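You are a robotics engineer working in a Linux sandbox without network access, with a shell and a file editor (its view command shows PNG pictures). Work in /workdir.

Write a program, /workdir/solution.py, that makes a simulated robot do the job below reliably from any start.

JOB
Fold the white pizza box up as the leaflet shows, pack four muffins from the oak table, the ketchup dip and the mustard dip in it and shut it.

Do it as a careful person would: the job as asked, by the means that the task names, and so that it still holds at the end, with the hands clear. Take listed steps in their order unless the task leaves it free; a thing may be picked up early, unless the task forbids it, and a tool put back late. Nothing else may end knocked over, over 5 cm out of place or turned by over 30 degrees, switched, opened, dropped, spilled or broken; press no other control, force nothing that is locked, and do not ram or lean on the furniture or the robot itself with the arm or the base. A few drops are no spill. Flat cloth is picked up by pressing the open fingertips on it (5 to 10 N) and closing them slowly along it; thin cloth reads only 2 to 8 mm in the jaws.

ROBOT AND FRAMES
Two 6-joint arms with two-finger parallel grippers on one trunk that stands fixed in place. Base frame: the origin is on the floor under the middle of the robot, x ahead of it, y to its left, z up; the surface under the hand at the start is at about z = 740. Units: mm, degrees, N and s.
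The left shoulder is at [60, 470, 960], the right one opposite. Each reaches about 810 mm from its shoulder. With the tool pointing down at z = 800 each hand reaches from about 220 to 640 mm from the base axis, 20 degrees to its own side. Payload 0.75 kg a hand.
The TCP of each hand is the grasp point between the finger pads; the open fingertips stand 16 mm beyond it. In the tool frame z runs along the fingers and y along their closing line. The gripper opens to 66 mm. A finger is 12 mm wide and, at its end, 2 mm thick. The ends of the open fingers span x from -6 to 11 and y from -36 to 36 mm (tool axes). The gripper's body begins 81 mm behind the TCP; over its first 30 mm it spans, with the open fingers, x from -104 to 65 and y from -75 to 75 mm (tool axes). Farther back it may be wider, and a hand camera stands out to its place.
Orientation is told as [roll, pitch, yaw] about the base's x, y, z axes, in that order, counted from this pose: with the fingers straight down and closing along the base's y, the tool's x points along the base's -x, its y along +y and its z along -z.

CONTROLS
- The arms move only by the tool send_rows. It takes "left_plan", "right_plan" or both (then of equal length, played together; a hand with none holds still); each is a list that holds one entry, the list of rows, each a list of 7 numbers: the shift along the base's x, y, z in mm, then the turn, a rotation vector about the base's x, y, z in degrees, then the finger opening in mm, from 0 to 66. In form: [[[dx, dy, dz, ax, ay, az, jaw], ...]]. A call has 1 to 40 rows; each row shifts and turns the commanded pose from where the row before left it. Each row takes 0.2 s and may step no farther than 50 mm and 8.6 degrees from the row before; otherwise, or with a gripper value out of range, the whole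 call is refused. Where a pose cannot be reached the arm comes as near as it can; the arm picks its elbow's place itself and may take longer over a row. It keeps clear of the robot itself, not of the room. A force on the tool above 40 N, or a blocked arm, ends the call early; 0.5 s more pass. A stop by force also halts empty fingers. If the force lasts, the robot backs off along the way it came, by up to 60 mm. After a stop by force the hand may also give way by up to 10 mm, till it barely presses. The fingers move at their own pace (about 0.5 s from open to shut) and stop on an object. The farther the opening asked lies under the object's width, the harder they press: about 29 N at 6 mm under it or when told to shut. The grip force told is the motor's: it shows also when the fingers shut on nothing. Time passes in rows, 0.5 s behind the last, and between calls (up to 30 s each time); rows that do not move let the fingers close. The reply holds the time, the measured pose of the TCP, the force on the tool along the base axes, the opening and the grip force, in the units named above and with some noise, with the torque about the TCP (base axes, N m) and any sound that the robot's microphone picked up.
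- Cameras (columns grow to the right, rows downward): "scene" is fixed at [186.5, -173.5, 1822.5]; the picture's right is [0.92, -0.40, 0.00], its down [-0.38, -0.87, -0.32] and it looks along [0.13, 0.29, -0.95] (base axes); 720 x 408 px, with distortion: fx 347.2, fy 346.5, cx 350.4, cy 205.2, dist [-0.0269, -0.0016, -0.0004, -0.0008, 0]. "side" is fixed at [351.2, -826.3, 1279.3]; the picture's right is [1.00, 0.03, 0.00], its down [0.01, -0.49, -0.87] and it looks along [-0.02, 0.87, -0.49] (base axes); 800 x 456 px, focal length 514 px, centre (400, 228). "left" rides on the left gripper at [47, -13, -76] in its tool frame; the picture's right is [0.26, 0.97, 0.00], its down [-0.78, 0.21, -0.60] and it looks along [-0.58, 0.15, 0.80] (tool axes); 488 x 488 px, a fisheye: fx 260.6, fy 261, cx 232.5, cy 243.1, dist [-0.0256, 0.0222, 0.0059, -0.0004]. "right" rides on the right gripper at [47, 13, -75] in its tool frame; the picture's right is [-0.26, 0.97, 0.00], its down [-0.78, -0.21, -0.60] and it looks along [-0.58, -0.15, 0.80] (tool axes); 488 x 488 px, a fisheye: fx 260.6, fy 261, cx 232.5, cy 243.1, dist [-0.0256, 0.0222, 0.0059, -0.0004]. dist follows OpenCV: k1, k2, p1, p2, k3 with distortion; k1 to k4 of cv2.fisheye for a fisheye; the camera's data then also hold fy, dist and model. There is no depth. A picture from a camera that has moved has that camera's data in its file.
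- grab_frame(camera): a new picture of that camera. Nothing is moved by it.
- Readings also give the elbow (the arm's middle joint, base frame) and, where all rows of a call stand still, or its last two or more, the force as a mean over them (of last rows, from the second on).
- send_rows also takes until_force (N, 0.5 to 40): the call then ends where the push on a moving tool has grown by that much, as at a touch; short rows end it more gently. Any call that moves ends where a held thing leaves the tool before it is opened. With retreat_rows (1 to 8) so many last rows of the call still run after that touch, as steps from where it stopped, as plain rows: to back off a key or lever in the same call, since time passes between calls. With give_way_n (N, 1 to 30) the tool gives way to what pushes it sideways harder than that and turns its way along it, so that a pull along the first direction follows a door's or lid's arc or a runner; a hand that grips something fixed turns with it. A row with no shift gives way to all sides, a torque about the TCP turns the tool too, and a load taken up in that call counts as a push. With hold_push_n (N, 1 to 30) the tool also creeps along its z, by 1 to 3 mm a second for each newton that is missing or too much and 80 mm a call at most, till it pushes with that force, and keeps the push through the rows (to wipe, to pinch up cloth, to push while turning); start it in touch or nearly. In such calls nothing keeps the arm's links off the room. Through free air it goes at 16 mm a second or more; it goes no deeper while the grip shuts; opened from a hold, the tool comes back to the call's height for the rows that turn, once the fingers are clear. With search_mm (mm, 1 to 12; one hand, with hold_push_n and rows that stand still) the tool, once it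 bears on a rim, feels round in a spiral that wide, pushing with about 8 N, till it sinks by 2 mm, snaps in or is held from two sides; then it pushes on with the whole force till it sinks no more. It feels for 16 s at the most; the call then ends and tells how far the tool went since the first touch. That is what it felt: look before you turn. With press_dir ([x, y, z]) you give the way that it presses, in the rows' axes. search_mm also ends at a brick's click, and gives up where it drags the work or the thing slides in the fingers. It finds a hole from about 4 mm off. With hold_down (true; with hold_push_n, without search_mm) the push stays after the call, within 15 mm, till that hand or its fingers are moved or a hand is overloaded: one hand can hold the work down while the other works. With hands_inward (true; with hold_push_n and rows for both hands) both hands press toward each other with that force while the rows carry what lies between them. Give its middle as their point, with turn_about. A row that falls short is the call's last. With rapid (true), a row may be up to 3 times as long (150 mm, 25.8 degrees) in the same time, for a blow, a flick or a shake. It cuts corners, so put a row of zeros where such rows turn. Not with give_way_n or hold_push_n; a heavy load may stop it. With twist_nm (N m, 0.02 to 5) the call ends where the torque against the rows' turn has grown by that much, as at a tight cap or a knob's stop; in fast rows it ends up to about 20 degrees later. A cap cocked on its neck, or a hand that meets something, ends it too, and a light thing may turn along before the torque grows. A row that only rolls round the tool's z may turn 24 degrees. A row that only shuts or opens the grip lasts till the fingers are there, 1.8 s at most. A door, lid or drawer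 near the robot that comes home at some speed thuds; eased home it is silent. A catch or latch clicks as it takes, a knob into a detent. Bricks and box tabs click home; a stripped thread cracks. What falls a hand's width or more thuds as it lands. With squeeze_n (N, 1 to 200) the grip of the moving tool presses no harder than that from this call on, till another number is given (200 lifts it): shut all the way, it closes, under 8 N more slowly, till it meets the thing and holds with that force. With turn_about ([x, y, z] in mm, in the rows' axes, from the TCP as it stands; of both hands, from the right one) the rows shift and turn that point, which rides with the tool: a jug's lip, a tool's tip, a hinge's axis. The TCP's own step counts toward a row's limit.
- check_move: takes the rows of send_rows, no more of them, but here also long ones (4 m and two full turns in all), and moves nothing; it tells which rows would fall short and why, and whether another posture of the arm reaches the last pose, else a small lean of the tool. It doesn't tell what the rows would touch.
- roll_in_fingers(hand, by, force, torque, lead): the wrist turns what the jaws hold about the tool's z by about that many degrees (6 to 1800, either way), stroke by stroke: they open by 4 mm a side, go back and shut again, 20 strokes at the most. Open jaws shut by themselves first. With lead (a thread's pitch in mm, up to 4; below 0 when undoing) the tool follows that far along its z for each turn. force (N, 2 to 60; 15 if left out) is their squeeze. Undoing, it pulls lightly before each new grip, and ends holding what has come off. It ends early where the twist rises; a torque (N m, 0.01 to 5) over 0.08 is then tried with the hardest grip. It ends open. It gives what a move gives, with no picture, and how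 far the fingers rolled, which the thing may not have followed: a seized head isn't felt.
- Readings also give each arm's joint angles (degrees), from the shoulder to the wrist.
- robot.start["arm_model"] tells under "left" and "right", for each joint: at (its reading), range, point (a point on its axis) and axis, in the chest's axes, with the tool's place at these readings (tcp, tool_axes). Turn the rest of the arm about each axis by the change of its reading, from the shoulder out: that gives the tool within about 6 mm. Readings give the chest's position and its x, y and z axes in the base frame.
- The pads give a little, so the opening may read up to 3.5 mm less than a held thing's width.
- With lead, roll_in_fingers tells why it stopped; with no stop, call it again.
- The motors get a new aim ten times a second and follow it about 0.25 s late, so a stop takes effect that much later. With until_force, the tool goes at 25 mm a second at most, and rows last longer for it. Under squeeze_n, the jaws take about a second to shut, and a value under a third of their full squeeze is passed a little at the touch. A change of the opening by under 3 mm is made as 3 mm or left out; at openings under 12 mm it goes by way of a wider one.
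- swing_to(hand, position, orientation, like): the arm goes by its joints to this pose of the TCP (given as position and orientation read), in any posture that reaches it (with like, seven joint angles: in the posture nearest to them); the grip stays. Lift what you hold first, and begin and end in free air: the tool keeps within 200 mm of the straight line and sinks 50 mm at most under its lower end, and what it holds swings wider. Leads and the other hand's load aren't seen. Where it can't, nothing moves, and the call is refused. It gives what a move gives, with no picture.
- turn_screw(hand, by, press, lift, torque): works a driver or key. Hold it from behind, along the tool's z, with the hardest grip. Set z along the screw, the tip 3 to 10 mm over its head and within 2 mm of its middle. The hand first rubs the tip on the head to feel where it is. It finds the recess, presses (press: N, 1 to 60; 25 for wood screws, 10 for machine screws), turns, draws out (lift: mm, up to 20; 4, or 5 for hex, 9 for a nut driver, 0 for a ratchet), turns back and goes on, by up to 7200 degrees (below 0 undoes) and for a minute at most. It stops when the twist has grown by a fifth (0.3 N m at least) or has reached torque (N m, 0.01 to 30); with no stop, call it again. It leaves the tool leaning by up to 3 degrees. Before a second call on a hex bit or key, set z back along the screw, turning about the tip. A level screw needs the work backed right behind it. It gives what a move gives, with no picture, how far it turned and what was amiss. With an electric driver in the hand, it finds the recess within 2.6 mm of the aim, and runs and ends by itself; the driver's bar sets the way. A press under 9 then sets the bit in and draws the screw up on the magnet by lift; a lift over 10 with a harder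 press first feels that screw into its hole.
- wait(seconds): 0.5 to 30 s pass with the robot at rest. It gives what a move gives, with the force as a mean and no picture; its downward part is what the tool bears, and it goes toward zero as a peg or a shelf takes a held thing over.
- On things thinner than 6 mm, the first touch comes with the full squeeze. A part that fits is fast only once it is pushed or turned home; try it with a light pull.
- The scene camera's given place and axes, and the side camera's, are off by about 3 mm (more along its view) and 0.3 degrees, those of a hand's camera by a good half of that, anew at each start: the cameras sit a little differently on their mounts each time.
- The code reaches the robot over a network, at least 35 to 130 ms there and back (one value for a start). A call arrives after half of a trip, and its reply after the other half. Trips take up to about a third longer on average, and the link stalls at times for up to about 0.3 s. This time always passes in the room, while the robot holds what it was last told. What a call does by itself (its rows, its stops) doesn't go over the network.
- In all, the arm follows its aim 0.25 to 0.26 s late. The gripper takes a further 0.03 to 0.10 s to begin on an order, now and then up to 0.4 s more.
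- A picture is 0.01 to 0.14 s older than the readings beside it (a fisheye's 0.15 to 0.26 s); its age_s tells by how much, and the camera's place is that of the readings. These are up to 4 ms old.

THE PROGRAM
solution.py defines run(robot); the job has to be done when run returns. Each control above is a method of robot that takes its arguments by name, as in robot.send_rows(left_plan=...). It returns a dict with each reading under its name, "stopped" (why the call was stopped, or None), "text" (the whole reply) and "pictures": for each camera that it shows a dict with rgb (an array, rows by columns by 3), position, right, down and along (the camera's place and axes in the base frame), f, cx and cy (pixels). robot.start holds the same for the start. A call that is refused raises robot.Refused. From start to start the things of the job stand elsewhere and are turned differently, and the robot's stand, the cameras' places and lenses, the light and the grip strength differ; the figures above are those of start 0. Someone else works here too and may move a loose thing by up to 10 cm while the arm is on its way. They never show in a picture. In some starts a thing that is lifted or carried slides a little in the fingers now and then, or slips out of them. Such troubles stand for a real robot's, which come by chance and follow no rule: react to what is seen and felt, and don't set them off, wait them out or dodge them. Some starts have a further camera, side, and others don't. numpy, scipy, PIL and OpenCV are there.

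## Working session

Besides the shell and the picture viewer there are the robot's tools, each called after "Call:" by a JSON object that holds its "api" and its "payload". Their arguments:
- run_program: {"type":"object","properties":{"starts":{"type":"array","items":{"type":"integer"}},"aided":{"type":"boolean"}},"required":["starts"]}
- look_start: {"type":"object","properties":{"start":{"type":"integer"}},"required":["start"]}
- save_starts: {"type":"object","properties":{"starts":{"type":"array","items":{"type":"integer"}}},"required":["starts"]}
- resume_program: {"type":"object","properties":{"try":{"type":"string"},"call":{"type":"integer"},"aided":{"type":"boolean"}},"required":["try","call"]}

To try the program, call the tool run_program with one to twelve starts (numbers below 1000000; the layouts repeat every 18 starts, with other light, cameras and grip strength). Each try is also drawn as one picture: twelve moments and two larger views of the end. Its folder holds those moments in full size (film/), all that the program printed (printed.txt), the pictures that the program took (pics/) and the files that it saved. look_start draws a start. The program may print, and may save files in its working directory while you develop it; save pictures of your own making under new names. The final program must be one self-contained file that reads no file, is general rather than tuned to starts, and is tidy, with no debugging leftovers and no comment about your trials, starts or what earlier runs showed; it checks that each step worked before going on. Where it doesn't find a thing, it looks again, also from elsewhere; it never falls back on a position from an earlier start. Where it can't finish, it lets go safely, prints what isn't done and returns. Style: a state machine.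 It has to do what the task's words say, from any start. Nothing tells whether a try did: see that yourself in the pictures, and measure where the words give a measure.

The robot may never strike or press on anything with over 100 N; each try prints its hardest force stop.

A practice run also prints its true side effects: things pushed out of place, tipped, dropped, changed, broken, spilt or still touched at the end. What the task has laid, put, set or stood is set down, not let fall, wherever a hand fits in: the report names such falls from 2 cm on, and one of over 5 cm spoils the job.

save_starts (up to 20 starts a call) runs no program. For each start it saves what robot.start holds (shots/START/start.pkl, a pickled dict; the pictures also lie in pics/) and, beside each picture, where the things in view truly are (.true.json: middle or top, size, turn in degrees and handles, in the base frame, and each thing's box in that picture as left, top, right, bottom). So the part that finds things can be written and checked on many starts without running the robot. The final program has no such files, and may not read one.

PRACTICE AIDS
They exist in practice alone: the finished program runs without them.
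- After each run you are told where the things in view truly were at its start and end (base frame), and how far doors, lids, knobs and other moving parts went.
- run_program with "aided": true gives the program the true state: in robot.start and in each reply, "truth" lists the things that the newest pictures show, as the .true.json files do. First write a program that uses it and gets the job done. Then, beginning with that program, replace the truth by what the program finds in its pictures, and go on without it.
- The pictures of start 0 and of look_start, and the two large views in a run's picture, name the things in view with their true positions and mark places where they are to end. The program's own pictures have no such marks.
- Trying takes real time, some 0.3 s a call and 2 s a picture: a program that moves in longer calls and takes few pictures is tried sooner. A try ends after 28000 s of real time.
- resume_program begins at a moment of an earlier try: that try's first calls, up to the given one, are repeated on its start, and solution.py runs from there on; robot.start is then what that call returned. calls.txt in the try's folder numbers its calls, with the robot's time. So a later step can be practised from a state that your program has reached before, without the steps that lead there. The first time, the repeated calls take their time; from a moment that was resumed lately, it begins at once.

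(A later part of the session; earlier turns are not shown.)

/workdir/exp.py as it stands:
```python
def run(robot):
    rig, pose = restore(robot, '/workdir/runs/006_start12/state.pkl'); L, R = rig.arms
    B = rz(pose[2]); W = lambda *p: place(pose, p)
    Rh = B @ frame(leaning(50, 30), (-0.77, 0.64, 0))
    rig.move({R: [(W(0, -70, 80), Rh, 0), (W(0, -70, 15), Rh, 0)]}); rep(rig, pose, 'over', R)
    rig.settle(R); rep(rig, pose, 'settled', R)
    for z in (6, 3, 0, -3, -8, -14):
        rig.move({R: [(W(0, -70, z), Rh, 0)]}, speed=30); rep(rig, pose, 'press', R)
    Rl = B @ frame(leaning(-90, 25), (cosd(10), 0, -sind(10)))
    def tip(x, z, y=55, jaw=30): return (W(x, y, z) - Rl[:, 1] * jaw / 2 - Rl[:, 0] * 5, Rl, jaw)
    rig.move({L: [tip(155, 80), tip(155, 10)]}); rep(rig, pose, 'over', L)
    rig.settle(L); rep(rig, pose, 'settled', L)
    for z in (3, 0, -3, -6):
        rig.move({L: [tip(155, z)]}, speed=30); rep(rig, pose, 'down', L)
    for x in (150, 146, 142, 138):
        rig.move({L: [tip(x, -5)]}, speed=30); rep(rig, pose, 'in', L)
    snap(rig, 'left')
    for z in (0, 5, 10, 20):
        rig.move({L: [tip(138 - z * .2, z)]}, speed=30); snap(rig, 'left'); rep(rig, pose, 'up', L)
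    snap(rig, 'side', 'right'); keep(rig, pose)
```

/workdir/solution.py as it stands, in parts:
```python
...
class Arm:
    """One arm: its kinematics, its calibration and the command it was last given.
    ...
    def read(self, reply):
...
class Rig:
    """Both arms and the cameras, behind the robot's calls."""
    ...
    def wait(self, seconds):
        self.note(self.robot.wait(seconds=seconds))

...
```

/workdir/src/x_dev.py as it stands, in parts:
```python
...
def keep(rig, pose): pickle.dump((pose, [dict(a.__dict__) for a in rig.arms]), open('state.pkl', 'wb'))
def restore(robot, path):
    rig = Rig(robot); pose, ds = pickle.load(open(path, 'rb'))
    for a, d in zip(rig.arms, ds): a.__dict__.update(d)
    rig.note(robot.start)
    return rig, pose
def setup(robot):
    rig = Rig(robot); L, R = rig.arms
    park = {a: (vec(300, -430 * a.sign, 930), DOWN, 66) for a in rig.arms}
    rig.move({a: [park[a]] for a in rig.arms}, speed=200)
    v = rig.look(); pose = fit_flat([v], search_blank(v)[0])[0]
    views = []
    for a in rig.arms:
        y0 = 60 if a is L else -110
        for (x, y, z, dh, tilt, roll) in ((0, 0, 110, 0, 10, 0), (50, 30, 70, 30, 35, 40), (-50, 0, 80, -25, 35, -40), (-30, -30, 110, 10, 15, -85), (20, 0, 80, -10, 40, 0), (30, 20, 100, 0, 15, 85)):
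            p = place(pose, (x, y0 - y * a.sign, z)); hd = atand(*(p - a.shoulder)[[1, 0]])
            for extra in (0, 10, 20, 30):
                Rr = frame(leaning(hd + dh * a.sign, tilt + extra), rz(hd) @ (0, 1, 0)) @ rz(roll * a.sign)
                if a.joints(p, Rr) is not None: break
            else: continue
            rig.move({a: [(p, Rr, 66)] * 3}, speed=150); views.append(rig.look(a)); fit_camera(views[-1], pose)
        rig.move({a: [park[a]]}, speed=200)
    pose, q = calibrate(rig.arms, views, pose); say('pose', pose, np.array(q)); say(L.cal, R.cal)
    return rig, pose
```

Call:
{"api": "resume_program", "payload": {"try": "006_start12", "call": 28, "aided": true}}

```text
start 12: the program crashed; ended at 65 s after 0 calls; force stops 0; side effects: none; picture: runs/007_start12/film.png
truly, at the start (base frame, mm): white pizza box middle [385.0, 121.0, 741.0], turned -164.0 degrees; muffin middle [571.0, 278.0, 756.0], turned 50.0 degrees; white pizza box inside top [385.0, 119.0, 743.0], turned -164.0 degrees; muffin middle [573.0, 392.0, 756.0], turned 145.0 degrees; muffin middle [393.0, 402.0, 756.0], turned 9.0 degrees; muffin middle [299.0, 394.0, 756.0], turned -26.0 degrees; ketchup dip middle [334.0, -292.0, 755.0], turned -6.0 degrees; mustard dip middle [317.0, -419.0, 755.0], turned 23.0 degrees; white pizza box left front ear middle [466.0, 272.0, 741.0], turned to -0.0 degrees (shut 90.0, open 0.0); white pizza box inner wall middle [333.0, 302.0, 741.0], turned to -0.0 degrees (shut 90.0, open 0.0); white pizza box wall top middle [341.0, 272.0, 741.0], turned to -0.0 degrees (shut 90.0, open 0.0); white pizza box right back ear middle [304.0, -30.0, 741.0], turned to 0.0 degrees (shut 90.0, open 0.0); white pizza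 box front wall middle [350.0, 241.0, 741.0], turned to -0.0 degrees (shut 90.0, open 0.0); white pizza box right side middle [270.0, 87.0, 741.0], turned to 0.0 degrees (shut 90.0, open 0.0); white pizza box back wall middle [420.0, 0.0, 741.0], turned to -0.0 degrees (shut 90.0, open 0.0); white pizza box right lid wing middle [349.0, -149.0, 741.0], turned to 0.0 degrees (shut 90.0, open 0.0)
truly, at the end (base frame, mm): white pizza box middle [385.0, 121.0, 741.0], turned -164.0 degrees; muffin middle [571.0, 278.0, 756.0], turned 50.0 degrees; white pizza box inside top [385.0, 119.0, 743.0], turned -164.0 degrees; muffin middle [573.0, 392.0, 756.0], turned 145.0 degrees; muffin middle [393.0, 402.0, 756.0], turned 9.0 degrees; muffin middle [299.0, 394.0, 756.0], turned -26.0 degrees; ketchup dip middle [334.0, -292.0, 755.0], turned -6.0 degrees; mustard dip middle [317.0, -419.0, 755.0], turned 23.0 degrees; white pizza box inner wall middle [333.0, 302.0, 741.0], turned to -0.0 degrees (shut 90.0, open 0.0); white pizza box wall top middle [341.0, 272.0, 741.0], turned to -0.0 degrees (shut 90.0, open 0.0); white pizza box front wall middle [350.0, 241.0, 741.0], turned to -0.0 degrees (shut 90.0, open 0.0); white pizza box left front ear middle [466.0, 272.0, 741.0], turned to -0.0 degrees (shut 90.0, open 0.0); white pizza box right front ear middle [236.0, 205.0, 741.0], turned to -0.0 degrees (shut 90.0, open 0.0); white pizza box lid flap middle [485.0, -226.0, 741.0], turned to 0.0 degrees (shut 90.0, open 0.0); white pizza box right lid wing middle [349.0, -149.0, 741.0], turned to 0.0 degrees (shut 90.0, open 0.0); white pizza box left side middle [500.0, 154.0, 741.0], turned to 0.0 degrees (shut 90.0, open 0.0)
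truly, parts that move: white pizza box left front ear turns from 90 (shut) to 0 (open) degrees: -0 at the start, -0 to -0 on the way, -0 at the end; white pizza box inner wall turns from 90 (shut) to 0 (open) degrees: -0 at the start, -0 to -0 on the way, -0 at the end; white pizza box wall top turns from 90 (shut) to 0 (open) degrees: -0 at the start, -0 to -0 on the way, -0 at the end; white pizza box right back ear turns from 90 (shut) to 0 (open) degrees: 0 at the start, 0 to 0 on the way, 0 at the end; white pizza box front wall turns from 90 (shut) to 0 (open) degrees: -0 at the start, -0 to -0 on the way, -0 at the end; white pizza box right side turns from 90 (shut) to 0 (open) degrees: 0 at the start, 0 to 0 on the way, 0 at the end; white pizza box back wall turns from 90 (shut) to 0 (open) degrees: -0 at the start, -0 to -0 on the way, -0 at the end; white pizza box right lid wing turns from 90 (shut) to 0 (open) degrees: 0 at the start, 0 to 0 on the way, 0 at the end
Traceback (most recent call last):
  File "solution.py", line 585, in run
    rig, pose = restore(robot, '/workdir/runs/006_start12/state.pkl'); L, R = rig.arms
                ~~~~~~~^^^^^^^^^^^^^^^^^^^^^^^^^^^^^^^^^^^^^^^^^^^^^^
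  File "solution.py", line 562, in restore
    rig = Rig(robot); pose, ds = pickle.load(open(path, 'rb'))
  File "solution.py", line 463, in __init__
    self.left, self.right = self.arms = [Arm(name, robot.start) for name in HANDS]
                                         ~~~^^^^^^^^^^^^^^^^^^^
  File "solution.py", line 87, in __init__
    camera = start["pictures"][name]
             ~~~~~~~~~~~~~~~~~^^^^^^
KeyError: 'left'
```

```bash
cd /workdir; python3 - <<'E'
s=open('src/x_dev.py').read()
a=s.index('def restore');b=s.index('def setup')
s=s[:a]+'''def restore(robot):
    import base64
    pose, ds = pickle.loads(base64.b64decode(STATE))
    rig = Rig.__new__(Rig); rig.robot = robot; rig.scene_pose = None
    rig.left, rig.right = rig.arms = [Arm.__new__(Arm) for d in ds]
    for a, d in zip(rig.arms, ds): a.__dict__.update(d)
    rig.wait(0.5)
    return rig, pose
'''+s[b:]
open('src/x_dev.py','w').write(s)
E
cat > mk.sh <<'E'
#!/bin/bash
# mk.sh exp.py [state.pkl]
cd /workdir; cat src/[a-w]_*.py src/x_dev.py $1 > solution.py
[ -n "$2" ] && echo "STATE = '$(base64 -w0 $2)'" >> solution.py
python3 -m py_compile solution.py
E
sed -i "s#restore(robot, '[^']*')#restore(robot)#" exp.py; ./mk.sh exp.py runs/006_start12/state.pkl
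```

```text
(no output)
```

Call:
{"api": "resume_program", "payload": {"try": "006_start12", "call": 28, "aided": true}}

```text
start 12: the program ran to its end; ended at 98 s after 34 calls; force stops 0; side effects: sale box is still touched; picture: runs/008_start12/film.png
truly, at the start (base frame, mm): white pizza box middle [385.0, 121.0, 741.0], turned -164.0 degrees; muffin middle [571.0, 278.0, 756.0], turned 50.0 degrees; white pizza box inside top [385.0, 119.0, 743.0], turned -164.0 degrees; muffin middle [573.0, 392.0, 756.0], turned 145.0 degrees; muffin middle [393.0, 402.0, 756.0], turned 9.0 degrees; muffin middle [299.0, 394.0, 756.0], turned -26.0 degrees; ketchup dip middle [334.0, -292.0, 755.0], turned -6.0 degrees; mustard dip middle [317.0, -419.0, 755.0], turned 23.0 degrees; white pizza box left front ear middle [466.0, 272.0, 741.0], turned to -0.0 degrees (shut 90.0, open 0.0); white pizza box inner wall middle [333.0, 302.0, 741.0], turned to -0.0 degrees (shut 90.0, open 0.0); white pizza box wall top middle [341.0, 272.0, 741.0], turned to -0.0 degrees (shut 90.0, open 0.0); white pizza box right back ear middle [304.0, -30.0, 741.0], turned to 0.0 degrees (shut 90.0, open 0.0); white pizza box front wall middle [350.0, 241.0, 741.0], turned to -0.0 degrees (shut 90.0, open 0.0); white pizza box right side middle [270.0, 87.0, 741.0], turned to 0.0 degrees (shut 90.0, open 0.0); white pizza box back wall middle [420.0, 0.0, 741.0], turned to -0.0 degrees (shut 90.0, open 0.0); white pizza box right lid wing middle [349.0, -149.0, 741.0], turned to 0.0 degrees (shut 90.0, open 0.0)
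truly, at the end (base frame, mm): white pizza box middle [386.0, 128.0, 741.0], turned -162.0 degrees; muffin middle [571.0, 278.0, 756.0], turned 50.0 degrees; white pizza box inside top [386.0, 126.0, 743.0], turned -162.0 degrees; muffin middle [573.0, 392.0, 756.0], turned 145.0 degrees; muffin middle [393.0, 402.0, 756.0], turned 9.0 degrees; muffin middle [299.0, 394.0, 756.0], turned -26.0 degrees; ketchup dip middle [334.0, -292.0, 755.0], turned -6.0 degrees; mustard dip middle [317.0, -419.0, 755.0], turned 23.0 degrees; white pizza box back wall middle [424.0, 8.0, 741.0], turned to 0.0 degrees (shut 90.0, open 0.0); white pizza box left side middle [500.0, 164.0, 741.0], turned to 0.0 degrees (shut 90.0, open 0.0); white pizza box left front ear middle [463.0, 281.0, 742.0], turned to 0.0 degrees (shut 90.0, open 0.0); white pizza box right back ear middle [309.0, -25.0, 742.0], turned to 0.1 degrees (shut 90.0, open 0.0); white pizza box left back ear middle [537.0, 47.0, 742.0], turned to 0.1 degrees (shut 90.0, open 0.0); white pizza box right side middle [271.0, 91.0, 742.0], turned to 0.1 degrees (shut 90.0, open 0.0); white pizza box front wall middle [348.0, 247.0, 742.0], turned to 0.2 degrees (shut 90.0, open 0.0); white pizza box wall top middle [338.0, 278.0, 742.0], turned to -0.0 degrees (shut 90.0, open 0.0)
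truly, parts that move: white pizza box left front ear turns from 90 (shut) to 0 (open) degrees: -0 at the start, -0 to -0 on the way, 0 at the end; white pizza box inner wall turns from 90 (shut) to 0 (open) degrees: -0 at the start, -0 to -0 on the way, -0 at the end; white pizza box wall top turns from 90 (shut) to 0 (open) degrees: -0 at the start, -0 to -0 on the way, -0 at the end; white pizza box right back ear turns from 90 (shut) to 0 (open) degrees: 0 at the start, 0 to 0.1 on the way, 0.1 at the end; white pizza box front wall turns from 90 (shut) to 0 (open) degrees: -0 at the start, -0 to 0.2 on the way, 0.2 at the end; white pizza box right side turns from 90 (shut) to 0 (open) degrees: 0 at the start, 0 to 0.1 on the way, 0.1 at the end; white pizza box back wall turns from 90 (shut) to 0 (open) degrees: -0 at the start, -0 to -0 on the way, 0 at the end; white pizza box right lid wing turns from 90 (shut) to 0 (open) degrees: 0 at the start, 0 to 0 on the way, 0 at the end
```

```bash
cd /workdir; cat $(ls -d runs/* | tail -1)/log.txt
```

```text
over t 72.7   {} [([385.0, 121.0, 741.0], -164.0, 0)]
     right aim [  0. -70.  15.] at [ -9.6 -77.6   6.6] w 0.0 F [-4.6 -4.4  3.2]
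settled t 75.6   {} [([385.0, 121.0, 741.0], -164.0, 0)]
     right aim [  0. -70.  15.] at [ -1.9 -71.3  11.3] w 0.0 F [12.2  8.8 -7.1]
press t 76.5   {} [([385.0, 121.0, 741.0], -164.0, 0)]
     right aim [  0. -70.   6.] at [ -2.7 -70.    5.2] w 0.0 F [-5.8 -4.7  3.1]
press t 77.3   {} [([385.0, 121.0, 741.0], -164.0, 0)]
     right aim [ -0. -70.   3.] at [ -3.  -69.7   3.2] w 0.0 F [-6.2 -5.2  4. ]
press t 78.1   {} [([385.0, 121.0, 741.0], -164.0, 0)]
     right aim [  0. -70.   0.] at [ -0.5 -67.7   3.1] w 0.0 F [-1.7 -1.7  4.9]
press t 78.8   {} [([385.0, 121.0, 741.0], -164.0, 0)]
     right aim [ -0. -70.  -3.] at [ -0.3 -67.6   3. ] w 0.0 F [-8.6 -5.7  8.1]
press t 79.6   {} [([386.0, 123.0, 741.0], -164.0, 0)]
     right aim [  0. -70.  -8.] at [  1.  -66.8   2.8] w 0.0 F [-9.3 -7.3 11.5]
press t 80.4   {} [([388.0, 126.0, 741.0], -164.0, 0)]
     right aim [ -0. -70. -14.] at [  3.9 -64.5   2.8] w 0.0 F [-12.1 -10.2  15.5]
over t 85.2   {} [([389.0, 126.0, 741.0], -164.0, 0)]
     left aim [140.4  49.5  12.6] at [135.7  53.5   7.6] w 28.8 F [ 2.9 -1.5  3. ]
settled t 88.0   {} [([389.0, 127.0, 741.0], -164.0, 0)]
     left aim [140.4  49.5  12.6] at [141.8  48.1  14. ] w 28.8 F [ 0.5 -0.6 -5.1]
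down t 89.0   {} [([389.0, 127.0, 741.0], -164.0, 0)]
     left aim [140.4  49.5   5.6] at [141.7  47.    8.8] w 28.8 F [-5.5  3.6  3.5]
down t 89.8   {} [([389.0, 127.0, 741.0], -164.0, 0)]
     left aim [140.4  49.5   2.6] at [141.3  47.1   5. ] w 28.8 F [-5.6  5.7  3.5]
down t 90.5   {} [([389.0, 127.0, 741.0], -164.0, 0)]
     left aim [140.4  49.5  -0.4] at [141.7  46.6   3.8] w 28.8 F [-3.7  3.5  3.4]
down t 91.3   {} [([389.0, 127.0, 741.0], -164.0, 0)]
     left aim [140.4  49.5  -3.4] at [141.7  46.    2.8] w 29.2 F [-5.7  6.1  6.4]
in t 92.1   {} [([389.0, 127.0, 741.0], -164.0, 0)]
     left aim [135.4  49.5  -2.4] at [139.2  47.7   3.2] w 29.2 F [11.3 -6.7 -5.2]
in t 92.8   {} [([389.0, 127.0, 741.0], -164.0, 0)]
     left aim [131.4  49.5  -2.4] at [138.6  49.8   3.5] w 29.6 F [12.9 -6.6 -5.7]
in t 93.6   {} [([387.0, 127.0, 741.0], -163.0, 0)]
     left aim [127.4  49.5  -2.4] at [136.6  50.    3.5] w 30.0 F [13.3 -6.7 -4.9]
in t 94.4   {} [([386.0, 128.0, 741.0], -162.0, 0)]
     left aim [123.4  49.5  -2.4] at [131.   49.2   3.9] w 29.2 F [10.2 -4.1 -2.9]
up t 95.2   {} [([386.0, 128.0, 741.0], -162.0, 0)]
     left aim [123.4  49.5   2.6] at [123.4  48.3   5.3] w 28.8 F [ 8.1 -7.6 -7.8]
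up t 96.0   {} [([386.0, 128.0, 741.0], -162.0, 0)]
     left aim [122.4  49.5   7.6] at [122.9  48.6  10.2] w 28.8 F [ 8.1 -6.4 -7.5]
up t 96.9   {} [([386.0, 128.0, 741.0], -162.0, 0)]
     left aim [121.4  49.5  12.6] at [121.7  48.5  15. ] w 28.8 F [ 7.3 -7.7 -5.7]
up t 97.9   {} [([386.0, 128.0, 741.0], -162.0, 0)]
     left aim [119.4  49.5  22.6] at [120.7  48.8  24.3] w 28.8 F [ 8.3 -6.7 -7.2]
```

```bash
cd /workdir; ls; cat mk.sh; wc -l src/*.py; ls runs
```

```text
__pycache__
base.py
exp.py
fit1.py
fit2.py
fit3.py
fit4.py
geo.py
kin.py
mk.sh
mont.py
pics
runs
shots
solution.py
src
start0
t_blank.py
tmp
#!/bin/bash
# mk.sh exp.py [state.pkl]
cd /workdir; cat src/[a-w]_*.py src/x_dev.py $1 > solution.py
[ -n "$2" ] && echo "STATE = '$(base64 -w0 $2)'" >> solution.py
python3 -m py_compile solution.py
  242 src/a_core.py
  199 src/b_blank.py
  100 src/c_rig.py
   45 src/x_dev.py
  586 total
002_start0
003_start12
004_start0
005_start12
005_start4
006_start12
007_start12
008_start12
```

```bash
cd /workdir; cat src/a_core.py src/c_rig.py src/x_dev.py
```

```text
import numpy as np
import cv2
from scipy.ndimage import gaussian_filter1d, map_coordinates
from scipy.optimize import least_squares
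from scipy.spatial.transform import Rotation

TABLE = 740.0
CARD = 3.0
FLOOR = TABLE + CARD


class Failed(Exception):
    """A step that cannot be finished."""


# ---------------------------------------------------------------- geometry

def vec(*a):
    return np.array(a, float)


def unit(v):
    v = np.asarray(v, float)
    return v / np.linalg.norm(v, axis=-1, keepdims=True)


def sind(a):
    return np.sin(np.radians(a))


def cosd(a):
    return np.cos(np.radians(a))


def atand(y, x):
    return np.degrees(np.arctan2(y, x))


def rx(a):
    return np.array([[1, 0, 0], [0, cosd(a), -sind(a)], [0, sind(a), cosd(a)]])


def ry(a):
    return np.array([[cosd(a), 0, sind(a)], [0, 1, 0], [-sind(a), 0, cosd(a)]])


def rz(a):
    return np.array([[cosd(a), -sind(a), 0], [sind(a), cosd(a), 0], [0, 0, 1]])


def turn(v):
    return cv2.Rodrigues(np.radians(np.asarray(v, float)))[0]


def turn_of(R):
    return Rotation.from_matrix(R).as_rotvec(degrees=True)


DOWN = np.diag([-1.0, 1.0, -1.0])


# -------------------------------------------------------------------- arms

HANDS = ("left", "right")
TIP = vec(4.5, 0, 15.5)                       # middle of the fingertips' ends, tool frame
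JOINT_LOW = vec(-172, -100, 12, -172, 6, -172)
JOINT_HIGH = vec(172, 68, 170, 172, 122, 172)
DEAD_BAND = vec(0.18, 1.2, 0.45, 0.28, 0.35, 0.15)
CAL_SIGMA = vec(*[0.5] * 3, *[2.0] * 3, *[0.25] * 3, *[5.0] * 3, *[0.25] * 3, *[1.8] * 3)


class Arm:
    """One arm: its kinematics, its calibration and the command it was last given.

    Poses are those of the fingertips' middle. `cal` holds the joints' zero
    errors, the turn and shift of the arm's foot, and those of the camera's mount.
    """

    def __init__(self, name, start):
        self.name = name
        self.sign = -1 if name == "left" else 1
        self.shoulder = vec(60, -470 * self.sign, 960)
        self.cal = np.zeros(18)
        self.bias = np.zeros(6)
        self.slack = np.zeros(6)
        self.jaw = 66.0
        camera = start["pictures"][name]
        self.read(start)
        self.mount_R = self.read_R.T @ camera_axes(camera)
        self.mount_p = vec(47.05, 12.3 * self.sign, -75.45) - TIP
        self.restart()

    def read(self, reply):
        angles = reply[self.name + "_orientation"]
        self.read_R = Rotation.from_euler("xyz", angles, degrees=True).as_matrix() @ DOWN
        self.read_p = np.array(reply[self.name + "_position"]) + self.read_R @ TIP
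        q = np.array(reply[self.name + "_joint angles"], float)[[0, 1, 3, 4, 5, 6]]
        fine = self.solve(self.read_p, self.read_R)
        self.q = fine if fine is not None and np.abs(fine - q).max() < 3 else q
        self.width = reply[self.name + "_width"]
        self.force = np.array(reply[self.name + "_force"])

    def restart(self):
        """Take the command to be where the arm is, as at the start and after a stop."""
        self.cmd = (self.read_p, self.read_R)
        self.aim = self.q.copy()
        self.bias = np.zeros(6)
        self.slack = np.zeros(6)

    def links(self, q):
        upper = rz(self.sign * q[0]) @ ry(q[1])
        elbow = self.shoulder + upper @ vec(60, 0, 300)
        fore = upper @ ry(q[2])
        wrist = elbow + 300 * fore[:, 2]
        R = fore @ rz(self.sign * q[3]) @ ry(q[4]) @ rz(self.sign * q[5])
        return elbow, wrist, wrist + R @ (TIP + vec(0, 0, 200)), R

    def solve(self, p, R):
        w = p - R @ (TIP + vec(0, 0, 200)) - self.shoulder
        reach, upper, crook = np.linalg.norm(w), np.hypot(60, 300), atand(60, 300)
        if not 50 < reach < upper + 300:
            return None
        heading = atand(w[1], w[0])
        lift = np.degrees(np.arccos((upper ** 2 + reach ** 2 - 300 ** 2) / (2 * upper * reach)))
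        bend = np.degrees(np.arccos((reach ** 2 - upper ** 2 - 300 ** 2) / (600 * upper)))
        q2, q3 = atand(np.hypot(w[0], w[1]), w[2]) - lift - crook, bend + crook
        M = (rz(heading) @ ry(q2 + q3)).T @ R
        return vec(self.sign * heading, q2, q3, self.sign * atand(M[1, 2], M[0, 2]),
                   np.degrees(np.arccos(np.clip(M[2, 2], -1, 1))), self.sign * atand(M[2, 1], -M[2, 0]))

    def pose(self, q=None, cal=None):
        """The true pose at these joint readings."""
        cal = self.cal if cal is None else cal
        p, R = self.links((self.q if q is None else q) + cal[:6])[2:]
        foot = turn(cal[6:9])
        return self.shoulder + foot @ (p - self.shoulder) + cal[9:12], foot @ R

    def joints(self, p, R):
        """The joint readings for a true pose, or None out of reach."""
        foot = turn(self.cal[6:9])
        q = self.solve(self.shoulder + foot.T @ (p - self.cal[9:12] - self.shoulder), foot.T @ R)
        if q is None:
            return None
        q = q - self.cal[:6]
        return q if (q > JOINT_LOW).all() and (q < JOINT_HIGH).all() else None

    def camera(self, q, cal=None):
        cal = self.cal if cal is None else cal
        p, R = self.pose(q, cal)
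        return R @ turn(cal[12:15]) @ self.mount_R, p + R @ (self.mount_p + cal[15:18])

    def row(self, aim, jaw):
        """The rows that take the joints to `aim`, leading each joint by its dead band."""
        self.slack = np.clip(self.slack + (aim - self.aim) / 0.15, -1, 1)
        self.aim, self.jaw = aim, jaw
        p, R = self.links(aim + self.bias + DEAD_BAND * self.slack)[2:]
        step = np.r_[(p - R @ TIP) - (self.cmd[0] - self.cmd[1] @ TIP), turn_of(R @ self.cmd[1].T)]
        self.cmd = (p, R)
        return np.r_[step, jaw]


# ----------------------------------------------------------------- cameras

def camera_axes(picture):
    return Rotation.from_matrix(np.array([picture["right"], picture["down"], picture["along"]]).T).as_matrix()


class View:
    """A picture with the camera's model and pose."""

    def __init__(self, picture, arm=None):
        self.arm = arm
        self.rgb = cv2.GaussianBlur(np.asarray(picture["rgb"], np.float32), (0, 0), 0.7)
        self.R, self.p = camera_axes(picture), np.array(picture["position"], float)
        self.focal = vec(picture["f"], picture.get("fy", picture["f"]))
        self.centre = vec(picture["cx"], picture["cy"])
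        self.dist = np.r_[picture.get("dist", []), np.zeros(5)]
        self.fisheye = picture.get("model") == "fisheye"
        self.clear = np.ones(self.rgb.shape[:2], np.float32)
        if arm:
            R = self.R @ arm.mount_R.T
            q = arm.solve(self.p - R @ arm.mount_p, R)
            self.q = q if q is not None and np.abs(q - arm.q).max() < 5 else arm.q
            self.width = arm.width
            self.place()
            self.mask_hand()

    def place(self, cal=None):
        self.R, self.p = self.arm.camera(self.q, cal)

    def mask_hand(self):
        """Blank out the hand's own fingers and body, and the fisheye's dark corners."""
        h, w = self.clear.shape
        y, x = np.mgrid[:h, :w]
        self.clear[np.hypot(x - self.centre[0], y - self.centre[1]) > 1.08 * self.focal[0]] = 0
        self.clear[int(self.centre[1] + 0.72 * self.focal[1]):] = 0
        for side in (1, -1):
            for part in finger_parts(self.width, side):
                a, b = np.triu_indices(len(part), 1)
                t = np.linspace(0, 1, 8)[:, None, None]
                points = (part[a] * t + part[b] * (1 - t)).reshape(-1, 3)
                uv = self.project(points, self.arm.mount_R, self.arm.mount_p + self.arm.cal[15:18])
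                hull = cv2.convexHull(uv.round().astype(np.int32))
                cv2.fillConvexPoly(self.clear, hull, 0)
                cv2.polylines(self.clear, [hull], True, 0, 14)

    def project(self, P, R=None, p=None):
        Q = (np.asarray(P, float) - (self.p if p is None else p)) @ (self.R if R is None else R)
        k = self.dist
        if self.fisheye:
            r = np.hypot(Q[..., 0], Q[..., 1]) + 1e-9
            t = np.arctan2(r, Q[..., 2])
            t2 = np.minimum(t * t, 2.5)
            xy = Q[..., :2] * (t * (1 + t2 * (k[0] + t2 * (k[1] + t2 * (k[2] + t2 * k[3])))) / r)[..., None]
        else:
            x, y = np.moveaxis(Q[..., :2] / np.maximum(Q[..., 2:], 1e-3), -1, 0)
            r2 = np.minimum(x * x + y * y, 3)
            s = 1 + r2 * (k[0] + r2 * (k[1] + r2 * k[4]))
            xy = np.stack([x * s + 2 * k[2] * x * y + k[3] * (r2 + 2 * x * x),
                           y * s + k[2] * (r2 + 2 * y * y) + 2 * k[3] * x * y], -1)
        return xy * self.focal + self.centre

    def sample(self, uv):
        """Colours at these pixels, and whether each shows the room."""
        flat = np.clip(uv, -1e4, 1e4).reshape(-1, uv.shape[-2], 2).astype(np.float32)
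        rgb = cv2.remap(self.rgb, flat, None, cv2.INTER_LINEAR)
        clear = cv2.remap(self.clear, flat, None, cv2.INTER_LINEAR) > 0.99
        return rgb.reshape(*uv.shape[:-1], 3), clear.reshape(uv.shape[:-1])

    def plan(self, xs, ys, z):
        """The picture as a map of the level z: rows go along x, columns along y."""
        X, Y = np.meshgrid(xs, ys, indexing="ij")
        return self.sample(self.project(np.stack([X, Y, np.full(X.shape, z)], -1)))


def finger_parts(width, side):
    """Convex pieces of one finger, in the fingertip frame."""
    y = width / 2
    blade = [(-5, y - 0.5, 0), (5, y - 0.5, 0), (-5, y + 1.5, 0), (5, y + 1.5, 0), (-30, y + 5, -70),
             (26, y + 5, -70), (-30, y + 26, -70), (26, y + 26, -70), (-26, y + 26, -58), (22, y + 26, -58)]
    block = [(x, y + d, z) for x in (-30, 26) for d in (4, 26) for z in (-68, -94)]
    return [np.array(part, float) * (1, side, 1) for part in (blade, block)]


# ------------------------------------------------------------------ motion

def frame(pointing, closing):
    """The tool's axes with the fingers along `pointing` and the jaws' line near `closing`."""
    z = unit(pointing)
    x = unit(np.cross(closing, z))
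    return np.stack([x, np.cross(z, x), z], 1)


def leaning(heading, tilt):
    """The direction `tilt` degrees off straight down, toward `heading`."""
    return vec(sind(tilt) * cosd(heading), sind(tilt) * sind(heading), -cosd(tilt))


class Rig:
    """Both arms and the cameras, behind the robot's calls."""

    def __init__(self, robot):
        self.robot = robot
        self.left, self.right = self.arms = [Arm(name, robot.start) for name in HANDS]
        self.scene_pose = None

    def look(self, arm=None):
        name = arm.name if arm else "scene"
        view = View(self.robot.grab_frame(camera=name)["pictures"][name], arm)
        if not arm and self.scene_pose:
            view.R, view.p = self.scene_pose
        return view

    def play(self, aims, **options):
        """Send joint aims, {arm: [(joints, jaw), ...]}, as rows. Returns why it stopped early, if it did."""
        rows = {arm: [] for arm in aims}
        for step in zip(*aims.values()):
            steps = [arm.row(*aim) for arm, aim in zip(aims, step)]
            parts = int(max(max(np.linalg.norm(s[:3]) / 48, np.linalg.norm(s[3:6]) / 8.3) for s in steps)) + 1
            for arm, s in zip(aims, steps):
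                rows[arm] += [[float(v) for v in (*(s[:6] / parts), s[6])]] * parts
        for k in range(0, len(next(iter(rows.values()))), 40):
            reply = self.robot.send_rows(**{a.name + "_plan": [r[k:k + 40]] for a, r in rows.items()}, **options)
            self.note(reply)
            if reply["stopped"]:
                for arm in aims:
                    arm.restart()
                return reply["stopped"]
        return None

    def note(self, reply):
        self.reply = reply
        for arm in self.arms:
            arm.read(reply)

    def wait(self, seconds):
        self.note(self.robot.wait(seconds=seconds))

    def move(self, paths, speed=100.0, **options):
        """Take the fingertips in straight lines through poses: {arm: [(point, axes, jaw), ...]}."""
        aims = {arm: [] for arm in paths}
        last = {arm: (arm.aim, arm.jaw) for arm in paths}
        for keys in zip(*paths.values()):
            goals, count = {}, 1
            for arm, (p, R, jaw) in zip(paths, keys):
                q = arm.joints(p, R)
                if q is None:
                    raise Failed(f"the {arm.name} hand cannot reach {np.round(p)}")
                goals[arm] = (q, jaw)
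                way = np.linalg.norm(p - arm.pose(last[arm][0])[0]) / (0.2 * speed)
                count = max(count, way, np.abs(q - last[arm][0]).max() / min(7.0, 2 + 0.04 * speed))
            for arm in paths:
                for t in np.linspace(0, 1, int(np.ceil(count)) + 1)[1:]:
                    aims[arm].append((self.between(arm, last[arm][0], goals[arm][0], t),
                                      last[arm][1] + t * (goals[arm][1] - last[arm][1])))
            last = goals
        return self.play(aims, **options)

    @staticmethod
    def between(arm, qa, qb, t):
        """Joints part of the way along a straight line, with the wrist rolling evenly."""
        q = qa + t * (qb - qa)
        (pa, Ra), (pb, Rb) = arm.pose(qa), arm.pose(qb)
        for _ in range(2):
            R = frame(Ra[:, 2] + t * (Rb[:, 2] - Ra[:, 2]), arm.pose(q)[1][:, 1])
            straight = arm.joints(pa + t * (pb - pa), R)
            if straight is None:
                break
            q = np.r_[straight[:5], q[5]]
        return q

    def settle(self, *arms, tolerance=1.0, tries=3):
        """In free air, learn what the joints lack of their aim and make it good."""
        for _ in range(tries):
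            off = [a for a in arms if np.linalg.norm(a.pose()[0] - a.pose(a.aim)[0]) > tolerance]
            if not off:
                break
            for arm in off:
                lack = arm.aim - arm.q
                arm.bias += np.clip(lack, -3, 3) * np.where(lack * arm.slack < 0, 0.7, 0.9)
                arm.slack = np.where(np.abs(lack) > 0.12, np.sign(lack), arm.slack)
            self.play({arm: [(arm.aim, arm.jaw)] * 2 for arm in off})


# ---- development helpers
import pickle
np.set_printoptions(precision=1, suppress=True, linewidth=200)
LOG = open('log.txt', 'w')
def say(*a): print(*a, file=LOG, flush=True)
def angles(reply):
    return {t['name'][16:]: t['now'] for t in reply.get('truth') or [] if 'now' in t and t['name'].startswith('white pizza')}
def boxtruth(reply):
    return [(t['centre'], t['yaw'], t['tilt']) for t in reply.get('truth') or [] if t['name'] == 'white pizza box']
def local(pose, p): return rz(pose[2]).T @ (p - vec(pose[0], pose[1], FLOOR))
def rep(rig, pose, tag, *arms):
    r = rig.reply
    say(tag, 't', r['time_s'], r['stopped'] or '', [l for l in r['text'].split('\n') if 'sound' in l or 'heard' in l] or '', {k: v for k, v in angles(r).items() if abs(v) > 0.5}, boxtruth(r))
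    for a in arms: say('    ', a.name, 'aim', local(pose, a.pose(a.aim)[0]), 'at', local(pose, a.pose()[0]), 'w', a.width, 'F', a.force @ rz(pose[2]))
def snap(rig, *cams):
    for c in cams: rig.reply = dict(rig.reply, truth=rig.robot.grab_frame(camera=c).get('truth'))
def keep(rig, pose): pickle.dump((pose, [dict(a.__dict__) for a in rig.arms]), open('state.pkl', 'wb'))
def restore(robot):
    import base64
    pose, ds = pickle.loads(base64.b64decode(STATE))
    rig = Rig.__new__(Rig); rig.robot = robot; rig.scene_pose = None
    rig.left, rig.right = rig.arms = [Arm.__new__(Arm) for d in ds]
    for a, d in zip(rig.arms, ds): a.__dict__.update(d)
    rig.wait(0.5)
    return rig, pose
def setup(robot):
    rig = Rig(robot); L, R = rig.arms
    park = {a: (vec(300, -430 * a.sign, 930), DOWN, 66) for a in rig.arms}
    rig.move({a: [park[a]] for a in rig.arms}, speed=200)
    v = rig.look(); pose = fit_flat([v], search_blank(v)[0])[0]
    views = []
    for a in rig.arms:
        y0 = 60 if a is L else -110
        for (x, y, z, dh, tilt, roll) in ((0, 0, 110, 0, 10, 0), (50, 30, 70, 30, 35, 40), (-50, 0, 80, -25, 35, -40), (-30, -30, 110, 10, 15, -85), (20, 0, 80, -10, 40, 0), (30, 20, 100, 0, 15, 85)):
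            p = place(pose, (x, y0 - y * a.sign, z)); hd = atand(*(p - a.shoulder)[[1, 0]])
            for extra in (0, 10, 20, 30):
                Rr = frame(leaning(hd + dh * a.sign, tilt + extra), rz(hd) @ (0, 1, 0)) @ rz(roll * a.sign)
                if a.joints(p, Rr) is not None: break
            else: continue
            rig.move({a: [(p, Rr, 66)] * 3}, speed=150); views.append(rig.look(a)); fit_camera(views[-1], pose)
        rig.move({a: [park[a]]}, speed=200)
    pose, q = calibrate(rig.arms, views, pose); say('pose', pose, np.array(q)); say(L.cal, R.cal)
    return rig, pose
```

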